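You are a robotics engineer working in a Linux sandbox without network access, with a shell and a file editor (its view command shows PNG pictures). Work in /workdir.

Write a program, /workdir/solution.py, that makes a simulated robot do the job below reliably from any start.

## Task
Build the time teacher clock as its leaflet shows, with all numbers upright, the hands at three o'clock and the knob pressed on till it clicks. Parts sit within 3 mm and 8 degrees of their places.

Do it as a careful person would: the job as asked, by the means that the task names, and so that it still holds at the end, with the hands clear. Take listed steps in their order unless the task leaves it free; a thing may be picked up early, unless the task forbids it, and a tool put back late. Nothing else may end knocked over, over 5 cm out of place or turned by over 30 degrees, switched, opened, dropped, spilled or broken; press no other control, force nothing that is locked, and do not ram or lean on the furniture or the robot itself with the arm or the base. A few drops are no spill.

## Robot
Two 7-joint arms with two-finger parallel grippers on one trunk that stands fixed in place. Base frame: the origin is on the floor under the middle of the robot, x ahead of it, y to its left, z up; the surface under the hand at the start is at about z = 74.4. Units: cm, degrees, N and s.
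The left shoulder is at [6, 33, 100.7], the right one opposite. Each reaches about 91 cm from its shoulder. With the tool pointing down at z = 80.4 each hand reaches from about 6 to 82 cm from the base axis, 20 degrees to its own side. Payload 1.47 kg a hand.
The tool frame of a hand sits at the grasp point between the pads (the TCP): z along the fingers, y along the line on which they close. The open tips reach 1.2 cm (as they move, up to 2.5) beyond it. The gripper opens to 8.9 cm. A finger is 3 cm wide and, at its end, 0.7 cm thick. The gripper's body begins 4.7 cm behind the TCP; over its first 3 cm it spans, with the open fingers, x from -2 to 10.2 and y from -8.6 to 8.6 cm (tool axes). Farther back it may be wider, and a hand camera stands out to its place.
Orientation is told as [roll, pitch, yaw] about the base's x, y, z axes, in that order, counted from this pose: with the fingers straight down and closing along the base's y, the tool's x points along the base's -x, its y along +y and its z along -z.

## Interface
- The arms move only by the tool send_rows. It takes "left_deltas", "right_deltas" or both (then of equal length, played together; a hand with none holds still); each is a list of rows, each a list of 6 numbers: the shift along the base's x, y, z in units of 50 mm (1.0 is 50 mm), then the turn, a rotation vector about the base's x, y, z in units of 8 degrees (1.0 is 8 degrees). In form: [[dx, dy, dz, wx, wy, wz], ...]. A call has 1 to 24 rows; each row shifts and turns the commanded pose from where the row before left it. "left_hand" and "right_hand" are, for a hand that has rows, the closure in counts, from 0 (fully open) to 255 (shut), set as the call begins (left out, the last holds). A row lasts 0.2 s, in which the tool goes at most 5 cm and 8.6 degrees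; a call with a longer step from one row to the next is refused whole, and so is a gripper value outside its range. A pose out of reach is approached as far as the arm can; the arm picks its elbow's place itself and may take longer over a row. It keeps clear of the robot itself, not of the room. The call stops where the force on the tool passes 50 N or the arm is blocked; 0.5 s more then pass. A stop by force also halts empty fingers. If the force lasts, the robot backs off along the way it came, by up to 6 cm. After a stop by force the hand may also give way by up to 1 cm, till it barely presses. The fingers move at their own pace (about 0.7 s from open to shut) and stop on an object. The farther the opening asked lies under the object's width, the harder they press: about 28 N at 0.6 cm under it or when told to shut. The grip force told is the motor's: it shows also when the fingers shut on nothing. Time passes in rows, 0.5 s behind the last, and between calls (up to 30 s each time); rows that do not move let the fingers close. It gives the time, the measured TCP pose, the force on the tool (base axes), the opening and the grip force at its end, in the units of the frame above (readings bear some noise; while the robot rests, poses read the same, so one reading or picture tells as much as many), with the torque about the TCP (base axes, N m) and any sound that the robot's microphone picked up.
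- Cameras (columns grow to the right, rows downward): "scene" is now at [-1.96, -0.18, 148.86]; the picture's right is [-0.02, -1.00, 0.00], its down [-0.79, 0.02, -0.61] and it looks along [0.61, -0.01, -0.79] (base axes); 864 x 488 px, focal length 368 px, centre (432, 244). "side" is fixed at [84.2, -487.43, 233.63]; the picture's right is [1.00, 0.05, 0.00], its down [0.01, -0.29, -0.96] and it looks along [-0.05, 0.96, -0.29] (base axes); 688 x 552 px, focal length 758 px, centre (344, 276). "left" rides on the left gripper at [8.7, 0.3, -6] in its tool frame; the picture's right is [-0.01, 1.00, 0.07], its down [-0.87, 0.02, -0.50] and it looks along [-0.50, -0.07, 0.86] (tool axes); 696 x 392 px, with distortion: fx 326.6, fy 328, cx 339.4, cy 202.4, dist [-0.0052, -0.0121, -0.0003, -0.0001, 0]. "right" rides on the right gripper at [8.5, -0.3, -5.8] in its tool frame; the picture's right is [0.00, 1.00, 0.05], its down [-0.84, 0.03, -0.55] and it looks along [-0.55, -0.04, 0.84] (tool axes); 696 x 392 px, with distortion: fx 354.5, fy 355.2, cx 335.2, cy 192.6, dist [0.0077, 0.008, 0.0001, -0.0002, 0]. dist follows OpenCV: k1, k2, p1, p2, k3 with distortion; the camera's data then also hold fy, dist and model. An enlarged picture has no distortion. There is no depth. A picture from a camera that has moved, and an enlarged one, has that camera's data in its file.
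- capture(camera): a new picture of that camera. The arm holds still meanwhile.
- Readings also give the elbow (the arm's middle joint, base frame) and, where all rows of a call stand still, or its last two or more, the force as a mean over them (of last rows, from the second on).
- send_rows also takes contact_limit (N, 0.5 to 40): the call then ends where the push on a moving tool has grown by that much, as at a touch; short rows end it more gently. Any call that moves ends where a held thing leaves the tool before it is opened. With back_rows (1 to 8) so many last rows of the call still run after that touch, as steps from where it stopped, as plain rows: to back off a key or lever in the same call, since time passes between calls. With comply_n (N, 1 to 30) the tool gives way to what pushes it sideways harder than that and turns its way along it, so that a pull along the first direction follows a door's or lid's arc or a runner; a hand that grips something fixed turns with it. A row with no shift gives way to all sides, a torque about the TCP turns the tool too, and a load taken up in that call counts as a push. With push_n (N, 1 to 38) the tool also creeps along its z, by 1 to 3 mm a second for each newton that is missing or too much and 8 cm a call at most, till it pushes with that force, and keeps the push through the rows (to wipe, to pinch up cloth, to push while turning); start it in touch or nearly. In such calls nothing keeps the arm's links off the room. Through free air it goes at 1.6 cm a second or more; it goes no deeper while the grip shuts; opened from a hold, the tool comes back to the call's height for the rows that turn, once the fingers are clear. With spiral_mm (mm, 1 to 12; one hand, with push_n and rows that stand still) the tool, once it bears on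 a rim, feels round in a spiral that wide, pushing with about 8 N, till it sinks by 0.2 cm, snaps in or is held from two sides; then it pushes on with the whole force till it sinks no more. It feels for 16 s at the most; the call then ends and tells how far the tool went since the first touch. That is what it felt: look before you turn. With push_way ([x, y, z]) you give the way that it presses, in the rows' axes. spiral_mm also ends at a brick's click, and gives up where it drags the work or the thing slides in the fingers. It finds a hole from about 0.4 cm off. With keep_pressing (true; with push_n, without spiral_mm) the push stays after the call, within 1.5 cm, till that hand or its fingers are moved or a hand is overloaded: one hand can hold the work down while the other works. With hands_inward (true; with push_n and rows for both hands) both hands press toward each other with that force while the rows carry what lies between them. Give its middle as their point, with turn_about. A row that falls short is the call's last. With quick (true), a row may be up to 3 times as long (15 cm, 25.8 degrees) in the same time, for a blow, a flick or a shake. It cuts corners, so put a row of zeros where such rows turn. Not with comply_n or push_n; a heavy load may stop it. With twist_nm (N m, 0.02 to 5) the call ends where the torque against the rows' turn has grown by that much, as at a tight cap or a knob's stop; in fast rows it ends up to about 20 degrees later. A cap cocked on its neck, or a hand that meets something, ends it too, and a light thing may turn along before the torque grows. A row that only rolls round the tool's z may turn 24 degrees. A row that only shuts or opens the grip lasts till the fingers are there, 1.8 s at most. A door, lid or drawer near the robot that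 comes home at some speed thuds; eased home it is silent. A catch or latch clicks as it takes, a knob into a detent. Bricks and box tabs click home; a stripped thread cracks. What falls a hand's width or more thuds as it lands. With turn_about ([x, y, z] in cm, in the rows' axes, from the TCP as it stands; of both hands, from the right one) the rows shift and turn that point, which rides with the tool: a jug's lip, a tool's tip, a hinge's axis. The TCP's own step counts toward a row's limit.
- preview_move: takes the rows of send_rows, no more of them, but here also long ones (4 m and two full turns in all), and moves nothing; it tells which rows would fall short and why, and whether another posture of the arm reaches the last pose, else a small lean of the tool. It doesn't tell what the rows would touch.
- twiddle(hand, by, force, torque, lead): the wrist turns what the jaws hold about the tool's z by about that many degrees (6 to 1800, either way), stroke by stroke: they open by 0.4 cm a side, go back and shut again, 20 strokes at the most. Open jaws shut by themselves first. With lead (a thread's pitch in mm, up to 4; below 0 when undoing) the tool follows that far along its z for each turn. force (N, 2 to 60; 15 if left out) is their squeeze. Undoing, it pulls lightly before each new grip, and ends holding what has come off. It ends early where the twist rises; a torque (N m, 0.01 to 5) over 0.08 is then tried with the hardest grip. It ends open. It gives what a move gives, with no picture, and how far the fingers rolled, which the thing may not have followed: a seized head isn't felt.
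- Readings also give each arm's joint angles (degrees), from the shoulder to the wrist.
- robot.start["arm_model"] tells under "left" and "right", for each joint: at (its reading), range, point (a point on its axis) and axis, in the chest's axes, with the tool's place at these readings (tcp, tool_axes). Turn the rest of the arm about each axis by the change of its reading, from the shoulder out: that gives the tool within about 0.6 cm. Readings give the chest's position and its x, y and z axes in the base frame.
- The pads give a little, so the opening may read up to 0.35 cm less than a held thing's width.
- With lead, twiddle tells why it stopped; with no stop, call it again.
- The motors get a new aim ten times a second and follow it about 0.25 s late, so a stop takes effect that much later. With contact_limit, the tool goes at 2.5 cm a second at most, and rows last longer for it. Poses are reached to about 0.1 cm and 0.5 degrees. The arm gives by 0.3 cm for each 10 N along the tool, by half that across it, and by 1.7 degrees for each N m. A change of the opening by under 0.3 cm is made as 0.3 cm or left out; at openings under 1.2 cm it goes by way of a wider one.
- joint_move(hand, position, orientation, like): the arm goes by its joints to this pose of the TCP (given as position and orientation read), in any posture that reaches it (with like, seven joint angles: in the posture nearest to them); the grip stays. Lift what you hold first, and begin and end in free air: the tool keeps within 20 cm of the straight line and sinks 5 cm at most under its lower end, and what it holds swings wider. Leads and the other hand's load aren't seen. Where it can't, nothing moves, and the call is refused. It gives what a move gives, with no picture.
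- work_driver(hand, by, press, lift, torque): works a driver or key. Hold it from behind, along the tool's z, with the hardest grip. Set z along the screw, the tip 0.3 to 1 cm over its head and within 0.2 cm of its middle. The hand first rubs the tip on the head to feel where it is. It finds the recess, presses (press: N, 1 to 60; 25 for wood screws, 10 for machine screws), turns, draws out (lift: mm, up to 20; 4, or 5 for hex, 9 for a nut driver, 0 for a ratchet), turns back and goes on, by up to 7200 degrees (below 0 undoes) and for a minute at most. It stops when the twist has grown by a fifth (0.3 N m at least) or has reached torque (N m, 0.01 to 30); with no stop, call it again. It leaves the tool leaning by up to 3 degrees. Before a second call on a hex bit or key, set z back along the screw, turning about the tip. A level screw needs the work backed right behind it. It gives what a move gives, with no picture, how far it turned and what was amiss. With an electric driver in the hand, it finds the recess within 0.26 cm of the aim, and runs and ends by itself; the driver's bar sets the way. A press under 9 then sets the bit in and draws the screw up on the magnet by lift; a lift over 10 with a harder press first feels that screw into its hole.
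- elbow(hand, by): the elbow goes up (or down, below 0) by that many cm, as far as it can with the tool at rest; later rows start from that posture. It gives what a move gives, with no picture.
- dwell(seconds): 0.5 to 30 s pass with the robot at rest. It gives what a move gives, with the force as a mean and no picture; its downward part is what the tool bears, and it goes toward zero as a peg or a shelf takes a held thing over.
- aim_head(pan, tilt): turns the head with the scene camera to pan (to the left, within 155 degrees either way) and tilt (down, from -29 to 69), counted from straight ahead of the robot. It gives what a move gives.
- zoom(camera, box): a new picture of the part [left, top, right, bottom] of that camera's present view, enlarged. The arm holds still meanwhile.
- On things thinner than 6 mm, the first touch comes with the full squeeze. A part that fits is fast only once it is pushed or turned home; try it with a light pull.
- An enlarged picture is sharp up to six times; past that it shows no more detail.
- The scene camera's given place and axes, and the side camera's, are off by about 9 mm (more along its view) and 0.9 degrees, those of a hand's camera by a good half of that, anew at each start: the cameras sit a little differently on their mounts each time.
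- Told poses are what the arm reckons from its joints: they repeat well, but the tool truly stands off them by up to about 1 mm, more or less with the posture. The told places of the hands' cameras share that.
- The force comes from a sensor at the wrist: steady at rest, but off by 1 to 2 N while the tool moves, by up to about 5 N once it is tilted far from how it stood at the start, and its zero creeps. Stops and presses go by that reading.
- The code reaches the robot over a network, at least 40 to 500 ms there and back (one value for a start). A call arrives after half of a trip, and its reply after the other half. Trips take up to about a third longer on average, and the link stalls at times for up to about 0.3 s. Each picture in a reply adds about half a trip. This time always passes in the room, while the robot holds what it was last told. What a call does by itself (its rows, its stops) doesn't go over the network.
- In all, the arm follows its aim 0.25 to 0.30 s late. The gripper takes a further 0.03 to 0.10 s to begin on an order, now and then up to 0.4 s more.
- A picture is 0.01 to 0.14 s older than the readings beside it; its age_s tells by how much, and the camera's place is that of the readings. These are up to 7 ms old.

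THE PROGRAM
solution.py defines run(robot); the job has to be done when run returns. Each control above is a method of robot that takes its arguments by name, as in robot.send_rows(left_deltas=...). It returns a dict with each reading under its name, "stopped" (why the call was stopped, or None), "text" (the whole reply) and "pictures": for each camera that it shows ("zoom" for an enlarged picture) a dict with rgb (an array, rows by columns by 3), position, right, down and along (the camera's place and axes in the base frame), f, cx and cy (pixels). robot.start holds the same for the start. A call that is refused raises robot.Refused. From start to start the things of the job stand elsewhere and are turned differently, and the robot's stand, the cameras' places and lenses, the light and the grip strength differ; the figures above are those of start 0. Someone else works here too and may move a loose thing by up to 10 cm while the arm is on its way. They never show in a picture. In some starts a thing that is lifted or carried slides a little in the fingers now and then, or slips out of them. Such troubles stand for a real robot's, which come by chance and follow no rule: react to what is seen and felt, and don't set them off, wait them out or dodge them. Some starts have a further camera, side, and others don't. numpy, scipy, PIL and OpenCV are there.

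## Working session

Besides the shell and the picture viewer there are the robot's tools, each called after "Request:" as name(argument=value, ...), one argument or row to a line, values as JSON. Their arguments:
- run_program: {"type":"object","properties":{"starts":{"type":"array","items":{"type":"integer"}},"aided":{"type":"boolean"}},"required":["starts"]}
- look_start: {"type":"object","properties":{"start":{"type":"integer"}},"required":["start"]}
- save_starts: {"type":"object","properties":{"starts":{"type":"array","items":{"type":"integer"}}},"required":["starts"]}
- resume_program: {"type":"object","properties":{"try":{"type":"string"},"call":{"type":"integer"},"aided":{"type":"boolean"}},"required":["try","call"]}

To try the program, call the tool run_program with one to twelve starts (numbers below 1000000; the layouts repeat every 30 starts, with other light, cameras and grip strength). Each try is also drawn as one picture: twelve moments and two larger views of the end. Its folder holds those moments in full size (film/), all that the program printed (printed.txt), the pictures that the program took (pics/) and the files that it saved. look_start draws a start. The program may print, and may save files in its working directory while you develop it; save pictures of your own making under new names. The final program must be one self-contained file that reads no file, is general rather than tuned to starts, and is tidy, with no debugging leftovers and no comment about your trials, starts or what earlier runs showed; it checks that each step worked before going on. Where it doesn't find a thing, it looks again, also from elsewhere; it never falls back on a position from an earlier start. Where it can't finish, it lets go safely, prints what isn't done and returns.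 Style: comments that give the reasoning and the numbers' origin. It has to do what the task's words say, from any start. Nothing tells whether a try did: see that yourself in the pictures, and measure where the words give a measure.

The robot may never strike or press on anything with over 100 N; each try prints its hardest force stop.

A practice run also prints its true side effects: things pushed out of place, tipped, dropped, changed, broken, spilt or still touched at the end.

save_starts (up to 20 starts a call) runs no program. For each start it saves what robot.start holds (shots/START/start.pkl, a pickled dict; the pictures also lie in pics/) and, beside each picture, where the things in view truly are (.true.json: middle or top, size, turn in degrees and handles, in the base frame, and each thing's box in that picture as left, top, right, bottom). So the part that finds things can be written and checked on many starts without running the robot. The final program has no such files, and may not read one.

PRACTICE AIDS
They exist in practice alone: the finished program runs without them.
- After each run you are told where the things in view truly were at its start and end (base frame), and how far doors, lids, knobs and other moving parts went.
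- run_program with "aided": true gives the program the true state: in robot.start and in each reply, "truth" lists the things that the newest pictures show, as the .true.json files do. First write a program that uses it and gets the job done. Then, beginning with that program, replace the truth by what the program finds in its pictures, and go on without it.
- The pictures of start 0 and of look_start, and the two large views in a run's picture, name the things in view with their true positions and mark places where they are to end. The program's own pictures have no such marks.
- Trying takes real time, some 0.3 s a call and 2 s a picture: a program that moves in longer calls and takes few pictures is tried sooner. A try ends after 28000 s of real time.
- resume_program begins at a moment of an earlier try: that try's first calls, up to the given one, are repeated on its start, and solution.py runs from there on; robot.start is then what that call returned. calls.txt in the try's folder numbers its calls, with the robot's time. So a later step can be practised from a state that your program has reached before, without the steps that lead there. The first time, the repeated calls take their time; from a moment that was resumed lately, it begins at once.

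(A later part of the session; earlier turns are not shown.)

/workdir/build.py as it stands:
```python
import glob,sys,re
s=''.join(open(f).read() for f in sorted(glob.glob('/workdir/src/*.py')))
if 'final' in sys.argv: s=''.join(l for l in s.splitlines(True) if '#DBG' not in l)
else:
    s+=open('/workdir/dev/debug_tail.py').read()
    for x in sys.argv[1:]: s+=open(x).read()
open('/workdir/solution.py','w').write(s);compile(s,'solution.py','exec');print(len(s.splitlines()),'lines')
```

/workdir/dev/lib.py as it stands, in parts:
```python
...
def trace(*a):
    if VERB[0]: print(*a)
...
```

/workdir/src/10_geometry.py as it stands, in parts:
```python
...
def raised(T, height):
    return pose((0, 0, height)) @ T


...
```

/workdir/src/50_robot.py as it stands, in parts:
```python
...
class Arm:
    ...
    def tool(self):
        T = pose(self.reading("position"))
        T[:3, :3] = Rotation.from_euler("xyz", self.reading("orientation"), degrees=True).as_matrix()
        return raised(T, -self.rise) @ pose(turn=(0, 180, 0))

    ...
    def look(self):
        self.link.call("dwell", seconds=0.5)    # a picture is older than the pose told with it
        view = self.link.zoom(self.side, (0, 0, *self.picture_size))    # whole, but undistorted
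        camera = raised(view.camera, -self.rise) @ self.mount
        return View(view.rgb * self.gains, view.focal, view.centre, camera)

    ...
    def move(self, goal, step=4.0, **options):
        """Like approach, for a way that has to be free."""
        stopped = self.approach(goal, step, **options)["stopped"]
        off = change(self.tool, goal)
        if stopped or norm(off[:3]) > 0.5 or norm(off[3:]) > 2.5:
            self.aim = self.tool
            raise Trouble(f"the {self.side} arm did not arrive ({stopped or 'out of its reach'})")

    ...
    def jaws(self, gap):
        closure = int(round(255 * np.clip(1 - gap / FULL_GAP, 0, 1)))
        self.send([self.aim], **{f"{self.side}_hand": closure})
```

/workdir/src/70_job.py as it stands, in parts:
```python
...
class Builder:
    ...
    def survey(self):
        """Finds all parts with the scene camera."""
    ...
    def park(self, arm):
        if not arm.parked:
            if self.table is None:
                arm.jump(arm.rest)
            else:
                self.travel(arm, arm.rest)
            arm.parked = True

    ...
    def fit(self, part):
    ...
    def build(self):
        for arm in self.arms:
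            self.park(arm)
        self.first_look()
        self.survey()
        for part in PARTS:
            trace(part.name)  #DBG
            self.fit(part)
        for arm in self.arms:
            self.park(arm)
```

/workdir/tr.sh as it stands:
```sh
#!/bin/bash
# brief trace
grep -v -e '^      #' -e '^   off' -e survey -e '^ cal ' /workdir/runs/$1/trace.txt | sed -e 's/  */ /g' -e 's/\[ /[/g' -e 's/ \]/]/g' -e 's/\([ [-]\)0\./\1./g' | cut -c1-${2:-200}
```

```bash
cd /workdir && ./tr.sh 014_start0
```

```text
 calibrated left [.63 .174 .032 .566 -.135 -.342 .094 -.596 -.122 .251] .21
 face [61.753 -8.547 76.454] 79.66
 calibrated right [-.282 -.079 -.56 .14 -.109 .264 -.531 -.053 .372 -.263] .28
 face [61.855 -8.611 76.647] 79.3
number 1 block
 plan left lean 0 cost .1 
 look .97 [-.18 .06 .01 -. -. -1.03]
 grip 2.92 2.94 27.6 [.0, .3, .2]
 face 41 [-.104 .117 .032 -. -.001 .347]
 jaws .82 [-. .01 -.01 -.01 -.47 1.18] free .86 [-.04 .02 -.07 -.03 -1.27 1.04]
 sunk [.04 -.06 -.01 .16 .13 .17] [-2.1, 1.9, 6.7]
 face 51 [.004 -.016 .003 -.001 -.001 -.009]
 placed .81 [.14 .05 -.15 .06 -.21 -2.18]
number 2 block
 plan left lean 0 cost .0 
 look .94 [-.3 .05 -.01 -. -. -.34]
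 grip 2.68 2.7 27.1 [.5, .0, .1]
```

```bash
cd /workdir && python3 - <<'E'
s=open('/workdir/src/70_job.py').read()
s=s.replace('''            self.fit(part)
''','''            for _ in range(4):
                try:
                    if part not in self.table.loose:
                        trace("MISSING", part.name)
                        break
                    self.fit(part)
                    break
                except Trouble as trouble:
                    trace("TROUBLE", trouble)  #DBG
                    for arm in self.arms:
                        if not arm.parked:
                            arm.jaws(max(arm.gap + 0.6, 3.5))
                            arm.move(raised(arm.tool, max(1, self.table.room.z + 11 - arm.tool[2, 3])))
                            arm.look()
                            self.park(arm)
                    self.survey()
''')
open('/workdir/src/70_job.py','w').write(s)
E
python3 build.py
```

```text
1481 lines
```

Request:
run_program(
  starts=[0,2,6,16],
)

```text
start 0: the program ran to its end; ended at 772 s after 640 calls; force stops 0; side effects: none; picture: runs/015_start0/film.png
truly, at the start (base frame, cm): wooden clock face middle [61.7, -8.5, 77.0], turned 80.0 degrees; number one block middle [68.3, 6.2, 75.5], turned 156.0 degrees; number two block middle [68.6, 30.4, 75.5], turned -70.0 degrees; number three block middle [70.1, -28.7, 75.5], turned -147.0 degrees; number four block middle [63.9, -34.4, 75.5], turned -98.0 degrees; number five block middle [75.8, 22.0, 75.5], turned 53.0 degrees; number six block middle [78.4, -38.3, 75.5], turned 176.0 degrees; number seven block middle [60.6, -25.8, 75.5], turned 104.0 degrees; number eight block middle [76.5, 8.4, 75.5], turned -48.0 degrees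; number nine block middle [35.8, 18.0, 75.5], turned 19.0 degrees; number ten block middle [48.3, -29.3, 75.5], turned 160.0 degrees; number eleven block middle [78.2, -28.5, 75.5], turned 38.0 degrees; number twelve block middle [61.4, 30.2, 75.5], turned -6.0 degrees; short clock hand middle [59.2, -43.2, 74.9], turned 71.0 degrees; long clock hand middle [65.2, 16.9, 74.9], turned -104.0 degrees; centre knob middle [55.3, 6.1, 75.4], turned 26.0 degrees
truly, at the end (base frame, cm): wooden clock face middle [61.3, -8.6, 77.0], turned 79.0 degrees; number one block middle [53.7, -2.1, 76.7], turned 78.0 degrees; number two block middle [58.2, 0.7, 76.7], turned 78.0 degrees; number three block middle [63.1, 1.1, 76.7], turned 79.0 degrees; number four block middle [49.2, -31.7, 75.5], turned -128.0 degrees; number five block middle [70.7, -5.4, 76.7], turned 78.0 degrees; number six block middle [71.0, -10.4, 76.7], turned 79.0 degrees; number seven block middle [68.8, -15.0, 76.7], turned 81.0 degrees; number eight block middle [64.6, -17.8, 76.7], turned 79.0 degrees; number nine block middle [59.6, -18.2, 76.7], turned 79.0 degrees; number ten block middle [48.1, -29.1, 75.5], turned 160.0 degrees; number eleven block middle [52.2, -11.8, 76.7], turned 79.0 degrees; number twelve block middle [51.9, -6.9, 76.7], turned 79.0 degrees; short clock hand middle [61.7, -6.9, 76.9], turned -12.0 degrees; long clock hand middle [58.6, -8.1, 77.8], turned 80.0 degrees; centre knob middle [61.4, -8.6, 79.6], turned -167.0 degrees
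cpu 39 calls 640

start 2: the program ran to its end; ended at 565 s after 328 calls; force stops 0; side effects: none; picture: runs/015_start2/film.png
truly, at the start (base frame, cm): wooden clock face middle [46.7, 2.3, 76.0], turned -3.0 degrees; number one block middle [52.6, -41.2, 74.5], turned 53.0 degrees; number two block middle [85.2, -31.2, 74.5], turned -141.0 degrees; number three block middle [57.6, 36.9, 74.5], turned 37.0 degrees; number four block middle [68.1, 3.9, 74.5], turned -89.0 degrees; number five block middle [60.6, 29.8, 74.5], turned 56.0 degrees; number six block middle [67.8, -5.3, 74.5], turned -28.0 degrees; number seven block middle [72.7, -23.4, 74.5], turned -86.0 degrees; number eight block middle [67.9, 34.1, 74.5], turned -117.0 degrees; number nine block middle [64.7, -38.3, 74.5], turned -57.0 degrees; number ten block middle [44.6, -21.0, 74.5], turned -123.0 degrees; number eleven block middle [74.7, -17.0, 74.5], turned -151.0 degrees; number twelve block middle [71.4, 15.6, 74.5], turned -102.0 degrees; short clock hand middle [51.5, -21.6, 73.9], turned 52.0 degrees; long clock hand middle [61.6, 22.0, 73.9], turned 37.0 degrees; centre knob middle [80.2, -0.8, 74.4], turned -138.0 degrees
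truly, at the end (base frame, cm): wooden clock face middle [46.2, 1.3, 76.0], turned -5.0 degrees; number one block middle [51.8, 9.6, 75.7], turned -5.0 degrees; number two block middle [55.0, 5.4, 75.7], turned -5.0 degrees; number three block middle [55.9, 0.6, 75.7], turned -5.0 degrees; number four block middle [54.2, -4.2, 75.7], turned -5.0 degrees; number five block middle [50.4, -7.5, 75.7], turned -5.0 degrees; number six block middle [45.3, -8.4, 75.7], turned -5.0 degrees; number seven block middle [40.6, -6.7, 75.7], turned -4.0 degrees; number eight block middle [37.3, -2.9, 75.7], turned -6.0 degrees; number nine block middle [36.3, 2.1, 75.7], turned -4.0 degrees; number ten block middle [41.2, 10.7, 76.6], turned -37.0 degrees; number eleven block middle [47.2, 11.1, 76.2], turned 170.0 degrees; number twelve block middle [71.4, 15.6, 74.5], turned -102.0 degrees; short clock hand middle [51.5, -21.6, 73.9], turned 52.0 degrees; long clock hand middle [61.6, 22.0, 73.9], turned 37.0 degrees
Not finished: the right arm did not arrive (out of its reach)
cpu 23 calls 328

start 6: the program ran to its end; ended at 494 s after 347 calls; force stops 0; side effects: none; picture: runs/015_start6/film.png
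truly, at the start (base frame, cm): wooden clock face middle [60.5, -3.2, 76.5], turned -81.0 degrees; number one block middle [35.6, 25.4, 75.0], turned 105.0 degrees; number two block middle [63.8, -33.2, 75.0], turned 109.0 degrees; number three block middle [66.6, -18.5, 75.0], turned 115.0 degrees; number four block middle [64.3, 24.7, 75.0], turned -116.0 degrees; number five block middle [41.6, 9.5, 75.0], turned -45.0 degrees; number six block middle [74.2, -25.2, 75.0], turned 65.0 degrees; number seven block middle [61.4, -39.4, 75.0], turned -167.0 degrees; number eight block middle [47.2, 15.4, 75.0], turned -18.0 degrees; number nine block middle [50.5, -21.3, 75.0], turned -73.0 degrees; number ten block middle [53.9, 15.2, 75.0], turned 114.0 degrees; number eleven block middle [61.6, -20.3, 75.0], turned 121.0 degrees; number twelve block middle [41.4, 0.6, 75.0], turned -89.0 degrees; short clock hand middle [50.2, 30.0, 74.4], turned -62.0 degrees; long clock hand middle [45.2, -37.7, 74.4], turned 57.0 degrees; centre knob middle [60.8, 37.6, 74.8], turned -41.0 degrees
truly, at the end (base frame, cm): wooden clock face middle [59.8, -3.4, 76.5], turned -80.0 degrees; number one block middle [69.3, -6.7, 76.2], turned -80.0 degrees; number two block middle [66.2, -10.8, 76.2], turned -80.0 degrees; number three block middle [61.8, -13.0, 76.2], turned -80.0 degrees; number four block middle [56.5, -12.6, 76.2], turned -80.0 degrees; number five block middle [52.3, -9.7, 76.2], turned -80.0 degrees; number six block middle [50.2, -5.1, 76.2], turned -81.0 degrees; number seven block middle [50.6, 0.0, 76.2], turned -80.0 degrees; number eight block middle [53.6, 4.1, 76.2], turned -80.0 degrees; number nine block middle [58.2, 6.2, 76.2], turned -80.0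 degrees; number ten block middle [63.3, 5.8, 76.2], turned -80.0 degrees; number eleven block middle [67.4, 2.9, 76.2], turned -80.0 degrees; number twelve block middle [69.3, -1.7, 76.2], turned -80.0 degrees; short clock hand middle [60.1, -5.1, 76.4], turned -170.0 degrees; long clock hand middle [62.6, -2.9, 77.2], turned -80.0 degrees; centre knob middle [59.8, -3.4, 79.0], turned -139.0 degrees
cpu 19 calls 347

start 16: the program ran to its end; ended at 530 s after 344 calls; force stops 0; side effects: none; picture: runs/015_start16/film.png
truly, at the start (base frame, cm): wooden clock face middle [40.0, -10.4, 76.0], turned -169.0 degrees; number one block middle [70.8, 29.0, 74.5], turned -122.0 degrees; number two block middle [39.3, -38.2, 74.5], turned -148.0 degrees; number three block middle [67.4, -14.6, 74.5], turned -11.0 degrees; number four block middle [69.4, 9.3, 74.5], turned 20.0 degrees; number five block middle [49.7, -45.9, 74.5], turned 61.0 degrees; number six block middle [47.8, -25.9, 74.5], turned -142.0 degrees; number seven block middle [61.6, -30.9, 74.5], turned -170.0 degrees; number eight block middle [59.4, 20.7, 74.5], turned -26.0 degrees; number nine block middle [70.2, -24.1, 74.5], turned 149.0 degrees; number ten block middle [76.1, 15.8, 74.5], turned 65.0 degrees; number eleven block middle [45.0, 16.5, 74.5], turned -144.0 degrees; number twelve block middle [64.9, 21.2, 74.5], turned -161.0 degrees; short clock hand middle [50.9, 24.9, 73.9], turned -142.0 degrees; long clock hand middle [53.4, -37.9, 73.9], turned 144.0 degrees; centre knob middle [37.0, 19.5, 74.3], turned -54.0 degrees
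truly, at the end (base frame, cm): wooden clock face middle [39.7, -11.2, 76.0], turned -172.0 degrees; number one block middle [36.0, -20.5, 75.7], turned -172.0 degrees; number two block middle [31.9, -17.1, 75.7], turned -172.0 degrees; number three block middle [29.9, -12.6, 75.7], turned -172.0 degrees; number four block middle [30.6, -7.5, 75.7], turned -173.0 degrees; number five block middle [33.6, -3.4, 75.7], turned -172.0 degrees; number six block middle [38.3, -1.4, 75.7], turned -172.0 degrees; number seven block middle [43.4, -2.0, 75.7], turned -172.0 degrees; number eight block middle [47.4, -5.1, 75.7], turned -173.0 degrees; number nine block middle [49.4, -9.9, 75.7], turned -173.0 degrees; number ten block middle [48.7, -15.0, 75.7], turned -175.0 degrees; number eleven block middle [45.7, -18.9, 75.7], turned -172.0 degrees; number twelve block middle [40.9, -20.7, 75.7], turned -173.0 degrees; short clock hand middle [38.0, -11.5, 75.9], turned 101.0 degrees; long clock hand middle [40.0, -13.9, 76.7], turned -173.0 degrees; centre knob middle [39.6, -11.2, 78.5], turned 116.0 degrees
cpu 21 calls 344
```

```bash
cd /workdir && for s in 0 2 6 16; do echo == $s; ./tr.sh 015_start$s 150 | grep -e TROUBLE -e MISSING -e sunk -e spiral -e touch -e calibrated; done
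```

```text
== 0
 calibrated left [.62 .146 .027 .518 -.101 -.439 .106 -.579 -.102 .332] .2
 calibrated right [-.321 -.123 -.505 .112 -.008 .245 -.513 -.069 .286 -.24] .29
 sunk [.01 -. -.03 -.06 .14 .13] [-2.2, 1.9, 7.1]
 sunk [.02 .02 -.07 .03 -.06 -.13] [-2.7, 2.0, 7.8]
 sunk [.03 .06 -.05 .19 -.1 .03] [-3.2, -1.4, 5.3]
TROUBLE the right arm was stopped (right hand): the held thing left the tool; the commanded pose is now the measured one
MISSING number 4 block
 sunk [-.02 -. .01 -.29 -.22 .29] [-.5, .9, 5.1]
 sunk [.08 .02 -.01 -.03 -.22 -.03] [-3.3, -1.0, 6.0]
 sunk [.1 .02 .97 .29 -.05 -.2] [-.5, .2, .7]
 spiral [-.11 -.36 .2 -.15 .42 -.5] stopped in row 3 (right hand): it sank and bears again, or is held from two sides; the commanded pose is now the m
 sunk [.01 . -.04 .07 -.13 -.01] [-2.8, -1.0, 7.4]
 sunk [.03 -.02 -.02 -.04 -.29 .15] [-2.0, .0, 6.6]
TROUBLE the number 10 block cannot be picked up
TROUBLE the number 10 block cannot be picked up
TROUBLE the number 10 block cannot be picked up
TROUBLE the number 10 block cannot be picked up
 sunk [.07 . -.09 .16 .07 -.21] [-3.6, -1.9, 7.6]
 sunk [.03 -.04 .55 -.31 .05 .17] [-.8, .8, .0]
 spiral [-.05 .03 -.06 -.34 -.31 -.34] stopped in row 3 (left hand): it sank and bears again, or is held from two sides; the commanded pose is now the
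 touch -.24
 sunk [-.01 .08 -.12 -.07 -.05 .03] [-.2, 1.1, .1]
 touch -.28
 sunk [.03 -.04 -.09 .09 -.07 -.01] [-.8, .3, .8]
 sunk [-.07 .02 .66 -.17 .03 -.24] [-1.0, .3, -.1]
 spiral [-.4 -.29 .01 .06 -.42 .36] stopped in row 3 (left hand): it sank and bears again, or is held from two sides; the commanded pose is now the me
== 2
 calibrated left [-.177 -.103 1.128 .223 -.12 .133 -.298 -.045 -1.102 -.176] .32
 calibrated right [.211 .399 .087 -.1 -.404 .313 .048 .423 .181 -.462] .26
 sunk [.02 .02 -.04 .17 -.34 -.1] [-2.3, -.8, 6.4]
 sunk [.05 -.07 .5 -.34 -.08 -.17] [.0, -.1, -.1]
 spiral [-.06 -.13 -.05 -.13 .01 -1.17] stopped in row 3 (right hand): it sank and bears again, or is held from two sides; the commanded pose is now t
 sunk [-.02 .05 -.08 -.15 -.12 .13] [1.2, 1.5, 4.9]
 sunk [-.04 -. .69 -.04 -.21 -.21] [-.3, .5, -.1]
 spiral [-.09 .05 .09 -.13 -.01 .29] stopped in row 3 (left hand): it sank and bears again, or is held from two sides; the commanded pose is now the m
TROUBLE the left arm did not arrive (stopped in row 3 (left hand): the held thing left the tool; the commanded pose is now the measured one)
 sunk [.04 .01 -.05 .09 .08 .15] [-1.9, 1.0, 6.2]
 sunk [.03 .01 -.07 -.01 .05 .07] [-2.8, -1.8, 8.8]
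 sunk [.09 . 1.12 .19 -.19 -.21] [.1, -.1, .2]
 spiral [-.37 .03 .87 -.82 -.11 -1.41] stopped in row 3 (right hand): it sank and bears again, or is held from two sides; the commanded pose is now th
 sunk [.06 .03 1.02 .16 -.25 .03] [-.1, -.1, .7]
 spiral [-.45 -.02 .23 -.84 -1.16 -1.97] stopped in row 3 (right hand): it sank and bears again, or is held from two sides; the commanded pose is now 
 sunk [.02 -.02 -.01 .06 -.23 .14] [-.1, .6, .3]
 sunk [.04 .06 .52 -.19 -.28 .14] [.0, .1, .3]
 spiral [-.71 -.48 -.07 .39 -.62 .04] None
TROUBLE the right arm did not arrive (out of its reach)
MISSING number 9 block
 sunk [. -.02 .74 .07 -.14 .21] [-.2, .5, .1]
 spiral [-.03 .06 .67 -.46 -.02 1.31] None
TROUBLE the left arm did not arrive (out of its reach)
MISSING number 10 block
TROUBLE the right arm did not arrive (out of its reach)
== 6
 calibrated left [-.231 .258 -.214 .583 -.124 -.121 -.118 -.281 .176 .106] .24
 calibrated right [-.137 .138 -.235 .356 .31 -.275 .126 -.077 .21 .436] .26
 sunk [.03 .03 -.05 .23 -.08 .04] [-3.9, -1.9, 6.4]
 sunk [.11 -.03 -.09 .14 -.06 -.06] [-2.9, -1.0, 6.5]
 sunk [.07 -.02 -.03 .15 -.03 .1] [-.9, -.8, 6.2]
 sunk [.04 -.06 -.01 -.11 .07 .12] [-1.9, 1.1, 4.9]
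 sunk [-.01 .03 -.09 -.22 -.05 .08] [-1.5, -1.4, 4.5]
 sunk [.03 -.01 .02 .32 .18 .23] [.0, 1.0, .8]
 sunk [-.04 .14 .66 .07 .22 .41] [.2, -.5, .2]
 spiral [-.07 .07 .01 .05 -.29 .71] stopped in row 3 (right hand): it sank and bears again, or is held from two sides; the commanded pose is now the m
 sunk [.07 .04 .01 -. .12 -.19] [-1.7, -1.6, 7.6]
 sunk [. -.05 .63 .28 -.03 -.44] [-.2, -.4, .5]
 spiral [-.08 -.03 .01 .15 -.37 -2.44] stopped in row 3 (right hand): it sank and bears again, or is held from two sides; the commanded pose is now th
 sunk [-.01 .01 .5 -.09 -.03 .2] [-.3, -.3, -.8]
 spiral [-.1 .03 -.15 -.22 .15 1.] stopped in row 3 (left hand): it sank and bears again, or is held from two sides; the commanded pose is now the mea
 sunk [.06 -.01 -. -.11 .09 -.02] [-3.1, -2.0, 5.7]
 sunk [.04 -.01 -.09 .13 -.4 .32] [-.1, -.7, 4.4]
 touch -.27
 sunk [.02 -.03 -.07 -.08 .09 -.14] [-.1, -.1, -.4]
 touch -.26
 sunk [. .01 -.07 -.06 -.28 -.38] [.2, .7, .1]
 sunk [.14 .03 .55 -.11 -.12 .33] [1.3, -.3, -1.1]
 spiral [-.19 -.1 -.52 -.48 -.45 .02] None
TROUBLE the left arm did not arrive (out of its reach)
MISSING centre knob
== 16
 calibrated left [-.694 -.695 .499 .078 -.155 .395 .339 -.867 -.69 -.444] .34
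 calibrated right [.508 .026 .529 -.02 -.124 -.296 .156 -.571 -.341 .201] .23
 sunk [.05 -.02 .01 -.05 .05 .24] [-2.0, 3.5, 7.2]
 sunk [.06 . -.12 .16 .14 .14] [.0, -.7, 2.0]
 sunk [. .03 -.15 -.35 .05 .05] [.2, -.3, .5]
 sunk [.01 -.02 .01 .1 .14 .02] [.0, .2, .5]
 sunk [.06 -.01 . . -.01 -.21] [-.2, -.9, 1.6]
 sunk [.07 .01 .02 .19 .04 -.46] [.0, -.9, 1.3]
 sunk [.06 .02 .01 .07 .13 -.07] [-.6, -.8, 2.0]
 sunk [.05 -.04 -.01 -.36 -.35 -.16] [-1.6, 1.1, 6.9]
 sunk [.04 .03 -.05 .02 -.09 .25] [-3.5, -.5, 8.7]
 sunk [.05 -.08 -.06 .18 .24 .12] [-2.2, 2.5, 7.1]
 sunk [-.05 -.04 -.09 -.01 .03 -.05] [-1.4, 1.5, 5.0]
 sunk [-.06 -.04 -.1 .14 .06 -.03] [-1.5, -1.7, 4.6]
 touch -.32
 sunk [.04 -.01 1.7 .07 .09 .35] [2.2, -1.0, -.6]
 spiral [-.33 -.83 -.26 -.42 -.01 -.35] None
TROUBLE the left arm did not arrive (out of its reach)
MISSING short hand
 touch -.26
 sunk [.04 . -.09 -.13 .1 .18] [.1, -.8, 1.4]
 sunk [.03 -.07 1.08 .08 .24 -.01] [.1, -.9, .8]
 spiral [.13 -.02 -.44 .56 .57 .29] None
```

```bash
cd /workdir && wc -l src/*.py dev/*.py && cat build.py tr.sh
```

```text
  127 src/10_geometry.py
   16 src/20_parts_head.py
   41 src/21_numerals.py
  131 src/22_parts.py
  246 src/30_vision.py
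  176 src/40_face.py
  233 src/50_robot.py
  174 src/60_plan.py
  290 src/70_job.py
    6 src/90_main.py
   52 dev/base0.py
   41 dev/debug_tail.py
   38 dev/lib.py
   26 dev/m0.py
   48 dev/m1.py
   23 dev/m2.py
   45 dev/m3.py
   25 dev/m4.py
    9 dev/mont.py
   28 dev/p0.py
    3 dev/show.py
   12 dev/stitch.py
   11 dev/t_close.py
   20 dev/t_col.py
   28 dev/t_col2.py
   25 dev/t_plan.py
   21 dev/t_sv.py
   30 dev/t_tmp.py
    9 dev/x1.py
 1934 total
import glob,sys,re
s=''.join(open(f).read() for f in sorted(glob.glob('/workdir/src/*.py')))
if 'final' in sys.argv: s=''.join(l for l in s.splitlines(True) if '#DBG' not in l)
else:
    s+=open('/workdir/dev/debug_tail.py').read()
    for x in sys.argv[1:]: s+=open(x).read()
open('/workdir/solution.py','w').write(s);compile(s,'solution.py','exec');print(len(s.splitlines()),'lines')
#!/bin/bash
# brief trace
grep -v -e '^      #' -e '^   off' -e survey -e '^ cal ' /workdir/runs/$1/trace.txt | sed -e 's/  */ /g' -e 's/\[ /[/g' -e 's/ \]/]/g' -e 's/\([ [-]\)0\./\1./g' | cut -c1-${2:-200}
```

```bash
cd /workdir && cat src/00* src/10* src/2*.py
```

```text
import itertools
from dataclasses import dataclass

import cv2
import numpy as np
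from scipy.optimize import least_squares
from scipy.spatial import ConvexHull
from scipy.spatial.transform import Rotation


class Trouble(Exception):
    """A step did not work out; the caller looks at the table again."""


# --------------------------------------------------------------------------
# Geometry. Poses are 4x4 matrices; units are cm, degrees and N.
# --------------------------------------------------------------------------

def pose(shift=(0, 0, 0), turn=(0, 0, 0)):
    """The pose with this shift and this rotation vector."""
    T = np.eye(4)
    T[:3, :3] = cv2.Rodrigues(np.radians(np.array(turn, float)))[0]
    T[:3, 3] = shift
    return T


def spin(angle):
    return pose(turn=(0, 0, angle))


def raised(T, height):
    return pose((0, 0, height)) @ T


def apply(T, points):
    return np.asarray(points) @ T[:3, :3].T + T[:3, 3]


inverse = np.linalg.inv
norm = np.linalg.norm


def rotvec(R):
    return Rotation.from_matrix(R[:3, :3]).as_rotvec(degrees=True)


def bearing(vector):
    return np.degrees(np.arctan2(vector[1], vector[0]))


def heading(angle):
    return np.array([np.cos(np.radians(angle)), np.sin(np.radians(angle)), 0.0])


def wrap(angle):
    return (angle + 180) % 360 - 180


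def yaw_of(T):
    return bearing(T[:, 0])


def tilt_of(T):
    return np.degrees(np.arccos(np.clip(T[2, 2], -1, 1)))


def unit(vectors):
    return vectors / np.maximum(norm(vectors, axis=-1, keepdims=True), 1e-9)


def regular(corners, radius, phase=0):
    return np.array([heading(phase + 360 * k / corners)[:2] for k in range(corners)]) * radius


def mirrored(*right_half):
    """A counter-clockwise outline from its right half, given from the bottom up."""
    return np.array(list(right_half) + [(-x, y) for x, y in right_half[::-1] if x], float)


def side_normals(outline):
    along = unit(np.roll(outline, -1, 0) - outline)
    return np.c_[along[:, 1], -along[:, 0]]


def grown(outline, by):
    after = side_normals(outline)
    before = np.roll(after, 1, 0)
    return outline + by * (after + before) / (1 + (after * before).sum(1, keepdims=True))


def at_height(outline, z):
    return np.c_[outline, np.full(len(outline), z)]


def beads(a, b, step):
    """Evenly spaced points on the line from a to b."""
    count = max(1, int(round(norm(b - a) / step)))
    return a + np.outer((np.arange(count) + 0.5) / count, b - a)


def box(low, high):
    return np.array(list(itertools.product(*zip(low, high))), float)


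def planes_of(points):
    """The faces of the points' convex hull, as rows of outward normal and offset."""
    return np.unique(ConvexHull(points).equations.round(4), axis=0)


def distance(planes, points):
    """How far points lie outside a convex body; near its edges this errs on the safe side."""
    return (points @ planes[:, :3].T + planes[:, 3]).max(-1)


def change(a, b):
    """The shift and the turn, in base axes, that take the pose a to b."""
    return np.r_[b[:3, 3] - a[:3, 3], rotvec(b[:3, :3] @ a[:3, :3].T)]


def between(a, b, step):
    """Poses after a and up to b, at most `step` cm and 7.5 degrees (under a row's limit) apart."""
    shift, turn = change(a, b).reshape(2, 3)
    count = max(1, int(np.ceil(max(norm(shift) / step, norm(turn) / 7.5))))
    return [pose(a[:3, 3] + share * shift, share * turn) @ pose(-a[:3, 3]) @ a
            for share in np.arange(1, count + 1) / count]


# --------------------------------------------------------------------------
# The toy. Its sizes were measured in rectified close-ups of the hand cameras.
# The face's frame lies on its top, at the pin: x to the 3, y to the 12.
# A part's frame lies under its middle (a hand's: under its bore), with y up
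# the numeral or along the blade.
# --------------------------------------------------------------------------

FACE_RADIUS, FACE_THICKNESS = 12.8, 2.0
POCKET_CIRCLE, POCKET_DEPTH = 9.8, 0.8
PIN_RADIUS, PIN_HEIGHT = 0.4, 3.2
TICK_CIRCLE = 7.15                                  # where all ticks end
HOUR_TICK, MINUTE_TICK = (0.95, 0.16), (0.45, 0.06)  # length, width
BLOCK_HEIGHT, HUB_HEIGHT, HUB_RADIUS = 2.2, 1.0, 1.2
LEAFLET_WIDTH, LEAFLET_HEIGHT, LEAFLET_LEAN = 42.0, 29.7, 27    # an A3 sheet, leaning back

# The numerals' outlines in 0.1 mm, with the ink on the left; "/" parts the loops.
NUMERALS = {
    1: "-14,79 -50,56 -53,51 -52,30 -17,51 -15,50 -15,-54 -20,-56 -53,-56 -54,-79 53,-80 "
       "53,-56 18,-55 18,78 13,80",
    2: "-30,74 -39,67 -48,56 -54,34 -23,32 -14,49 0,54 10,53 16,48 20,40 20,31 10,13 -29,-22 "
       "-48,-44 -56,-58 -55,-79 55,-80 55,-53 -17,-53 -10,-43 33,-6 47,12 52,25 53,39 46,61 "
       "32,73 13,79 -12,79",
    3: "-8,80 -25,76 -39,67 -50,52 -53,38 -23,35 -18,48 -4,55 7,55 16,49 20,38 18,25 6,16 "
       "-15,14 -16,-9 8,-13 17,-17 23,-26 22,-42 14,-52 -1,-54 -16,-49 -25,-32 -54,-34 -56,-37 "
       "-50,-56 -37,-70 -14,-79 14,-79 38,-71 48,-61 54,-50 56,-30 52,-16 42,-5 22,3 37,9 "
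       "46,18 51,30 52,44 47,60 35,72 16,79",
    4: "10,45 10,-23 -34,-24 / 6,80 -62,-23 -62,-46 -61,-48 10,-48 11,-79 39,-80 41,-79 41,-48 "
       "61,-47 62,-34 62,-25 41,-23 41,78 40,80",
    5: "-46,80 -52,-9 -22,-9 -9,0 8,0 16,-5 21,-11 24,-28 20,-43 8,-53 -6,-54 -13,-52 -21,-45 "
       "-25,-36 -56,-38 -52,-54 -40,-69 -20,-78 5,-80 27,-74 44,-62 53,-47 57,-27 53,-3 41,15 "
       "22,26 -2,27 -20,19 -18,54 46,56 47,79",
    6: "-3,-1 5,-1 15,-6 20,-13 23,-23 22,-38 19,-46 11,-53 4,-55 -5,-54 -13,-49 -19,-40 "
       "-21,-29 -21,-19 -18,-11 -11,-4 / -1,80 -13,78 -26,72 -36,64 -44,51 -53,24 -54,-14 "
       "-48,-45 -35,-66 -15,-78 9,-80 32,-73 47,-58 54,-36 53,-9 43,9 33,17 23,21 -3,21 -13,17 "
       "-23,9 -20,35 -12,49 -1,55 12,53 22,40 48,43 50,46 44,61 32,73 18,79",
    7: "-53,80 -55,70 -53,54 23,52 -13,-7 -22,-27 -29,-53 -31,-79 1,-80 5,-48 14,-18 28,11 "
       "54,54 54,79",
    8: "-11,-8 -3,-6 10,-7 17,-11 22,-18 24,-27 23,-44 19,-52 11,-58 -11,-58 -17,-54 -22,-46 "
       "-25,-35 -23,-21 -19,-14 / -7,59 10,58 19,48 19,26 9,16 -9,16 -19,26 -21,42 -19,50 "
       "-14,56 / -4,80 -31,74 -42,66 -48,57 -52,40 -49,26 -40,13 -26,4 -40,-3 -48,-11 -54,-23 "
       "-55,-37 -51,-55 -39,-70 -20,-78 5,-80 24,-77 36,-72 45,-65 52,-53 55,-29 51,-15 42,-4 "
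       "25,4 38,12 45,19 50,29 52,42 48,57 38,70 20,78",
    9: "-4,55 7,54 15,48 20,37 22,26 20,14 15,6 1,-1 -10,1 -17,6 -21,14 -23,25 -19,45 -13,52 / "
       "-6,80 -29,75 -43,63 -52,47 -55,22 -47,-3 -38,-15 -27,-21 -15,-24 2,-23 13,-18 24,-10 "
       "19,-38 14,-47 6,-54 -4,-55 -12,-54 -18,-48 -23,-39 -51,-44 -45,-59 -35,-71 -22,-78 "
       "0,-80 25,-73 43,-55 52,-27 54,13 49,43 38,65 21,77",
    10: "40,38 48,38 53,33 58,9 56,-26 52,-33 43,-38 37,-38 32,-34 27,-12 29,26 32,34 / -52,54 "
        "-79,36 -78,20 -53,33 -53,-37 -79,-38 -80,-53 -7,-54 -7,-38 -30,-36 -30,53 / 38,56 "
        "22,51 12,40 6,22 4,-10 9,-32 17,-46 31,-55 47,-56 62,-51 74,-37 80,-12 80,13 76,33 "
        "67,47 56,54",
    11: "34,54 8,35 8,19 33,33 33,-33 31,-37 7,-37 7,-52 9,-54 78,-54 79,-37 56,-36 55,52 / "
        "-52,54 -79,35 -78,19 -53,32 -53,-35 -79,-37 -80,-52 -77,-54 -7,-53 -8,-37 -31,-35 "
        "-31,53",
    12: "-52,53 -79,34 -78,19 -53,33 -53,-36 -54,-39 -79,-39 -80,-54 -7,-55 -7,-39 -31,-38 "
        "-31,52 / 21,51 9,40 5,24 26,23 33,35 43,38 53,34 56,22 49,10 10,-28 3,-41 4,-54 80,-55 "
        "79,-37 31,-36 34,-30 64,-5 73,6 78,22 75,40 66,49 53,54 35,55",
}


class Solid:
    """A convex piece of a part, given as level rings of (outline, height)."""

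    def __init__(self, *rings):
        self.corners = np.vstack([at_height(*ring) for ring in rings])
        self.top = at_height(*rings[-1])
        self.planes = planes_of(self.corners)
        hull = ConvexHull(self.corners)
        rows = []
        for i, neighbours in enumerate(hull.neighbors):
            for j in neighbours[neighbours > i]:
                first, second = hull.equations[[i, j], :3]
                a, b = self.corners[np.intersect1d(hull.simplices[i], hull.simplices[j])]
                if first @ second < 0.9999 and norm(b - a) > 0.22:
                    rows += [(p, unit(b - a), first, second) for p in beads(a, b, 0.12)]
        self.edges = np.array(rows)

    def silhouette(self, eye):
        """Point, tangent and outward direction of the edges that outline it for this eye.

        The varnish mirrors the table where a side is seen at a glancing angle. Such a side
        may not show the paint, so the edges on both of its borders are given.
        """
        point, tangent, first, second = self.edges.transpose(1, 0, 2)
        sight = unit(eye - point)
        a, b = (first * sight).sum(1), (second * sight).sum(1)
        seen = (a * b < 0) | ((a - 0.3) * (b - 0.3) < 0)
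        outward = np.cross(tangent, sight)
        away = np.where((a < b)[:, None], first, second)
        outward *= np.sign((outward * away).sum(1, keepdims=True))
        return np.stack([point, tangent, outward], 1)[seen]


class Part:
    """A loose part: its shape, its paint, where it belongs and how jaws can hold it."""

    def __init__(self, name, kind, paint, solids, marks, home, pinches):
        self.name, self.kind, self.paint = name, kind, np.array(paint, np.float32)
        self.solids, self.marks, self.home, self.pinches = solids, marks, home, pinches
        self.corners = np.vstack([solid.corners for solid in solids])
        self.height = self.corners[:, 2].max()
        self.radius = norm(self.corners[:, :2], axis=1).max()
        self.middle = np.array([0, 0, self.height / 2])
        self.mark_edges = np.array([
            (p, unit(b - a), np.cross((0, 0, 1), unit(b - a)))
            for loop in marks for a, b in zip(loop, np.roll(loop, -1, 0))
            for p in beads(a, b, 0.1)]).reshape(-1, 3, 3)


@dataclass
class Pinch:
    """A level line across a part on which the jaws can close."""
    angle: float        # of the line, in the part's frame
    centre: np.ndarray  # midway between the two contacts
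    width: float
    cost: float         # grows as the contacts give less hold against turning


def pinches_of(outline):
    """A jaw lies on a side; the other must bear opposite that side, or the prism twists."""
    found = []
    for a, b, normal in zip(outline, np.roll(outline, -1, 0), side_normals(outline)):
        along, depth = unit(b - a), outline @ normal
        opposite = outline[depth < depth.min() + 0.06] @ along
        first, last = max(opposite.min(), a @ along), min(opposite.max(), b @ along)
        middle = (first + last) / 2
        lever = min(middle - a @ along, b @ along - middle)
        angle = bearing(normal) % 180
        if lever > 0.27 and all(abs(wrap(2 * (angle - p.angle))) > 6 for p in found):
            centre = middle * along + (depth.max() + depth.min()) / 2 * normal
            cost = (0.6 if last - first < 0.2 else 0) + 2 * max(0, 0.8 - lever)
            found.append(Pinch(angle, centre, np.ptp(depth), cost))
    return found


def block(hour, paint, outline):
    narrow = grown(outline, -0.1)       # both ends have a 1 mm chamfer
    prism = Solid((narrow, 0), (outline, 0.1), (outline, BLOCK_HEIGHT - 0.1),
                  (narrow, BLOCK_HEIGHT))
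    loops = [np.array([pair.split(",") for pair in loop.split()], float) / 100
             for loop in NUMERALS[hour].split("/")]
    home = pose(POCKET_CIRCLE * heading(90 - 30 * hour) - (0, 0, POCKET_DEPTH))
    part = Part(f"number {hour} block", "block", paint, [prism],
                [at_height(loop, BLOCK_HEIGHT) for loop in loops], home, pinches_of(outline))
    part.outline = outline
    return part


def clock_hand(name, paint, length, level, hour):
    hub = regular(32, HUB_RADIUS)
    blade = mirrored((0.55, 1.0), (0.75, length - 1.4), (0, length))
    solids = [Solid((hub, 0), (hub, HUB_HEIGHT)), Solid((blade, 0), (blade, 0.5))]
    bore = at_height(regular(24, 0.45)[::-1], HUB_HEIGHT)
    # Turned by more than 20 degrees, a 3 cm wide jaw on the hub would meet the blade.
    pinches = [Pinch(angle, np.zeros(2), 2 * HUB_RADIUS, abs(angle) / 20) for angle in (0, -12, 12)]
    return Part(name, "hand", paint, solids, [bore],
                pose((0, 0, level * HUB_HEIGHT), (0, 0, -30 * hour)), pinches)


def centre_knob(paint):
    rim, end = regular(24, 1.17), regular(24, 1.02)
    cap = Solid((end, 0), (rim, 0.35), (rim, 1.55), (end, 1.9))
    pinches = [Pinch(angle, np.zeros(2), 2 * HUB_RADIUS, 0) for angle in range(0, 180, 15)]
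    return Part("centre knob", "knob", paint, [cap], [], pose((0, 0, 2 * HUB_HEIGHT)), pinches)


RED, BLUE, GREEN, YELLOW = (190, 57, 52), (60, 95, 175), (70, 135, 77), (225, 200, 55)
BLOCKS = [
    block(1, (222, 129, 58), mirrored((1.4, -1.2), (1.7, -0.7), (0.3, 1.7))),
    block(2, BLUE, mirrored((1.35, -1.35), (1.35, 1.35))),
    block(3, GREEN, regular(5, 1.75, 90)),
    block(4, (225, 152, 179), regular(12, (1.85, 1.25), 15)),
    block(5, (113, 75, 155), regular(4, (1.6, 1.9))),
    block(6, RED, regular(6, 1.7)),
    block(7, (56, 137, 145), mirrored((1.7, -1.2), (1.0, 1.2))),
    block(8, YELLOW, regular(8, 1.65, 22.5)),
    block(9, (127, 89, 67), mirrored((1.05, -1.65), (1.05, 1.65))),
    block(10, GREEN, mirrored((1.6, -1.25), (1.6, -0.05), (1.22, 0.85), (0.5, 1.25))),
    block(11, BLUE, np.array([(-1.75, -1.2), (1.0, -1.2), (1.75, 1.2), (-1.0, 1.2)])),
    block(12, RED, mirrored((0, -1.8), (1.45, -0.6), (1.45, 1.4))),
]
# Three o'clock: the short hand lies lowest and points at the 3, the long one at the 12.
HANDS = [clock_hand("short hand", RED, 4.6, 0, 3), clock_hand("long hand", BLUE, 6.8, 1, 0)]
KNOB = centre_knob(YELLOW)
PARTS = BLOCKS + HANDS + [KNOB]         # in the order of the leaflet's steps 2 to 8
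DIAL = Solid((regular(48, FACE_RADIUS), -FACE_THICKNESS), (regular(48, FACE_RADIUS), 0))
PIN = Solid((regular(8, PIN_RADIUS), 0), (regular(8, PIN_RADIUS), PIN_HEIGHT))

cat: 'src/00*': No such file or directory
```

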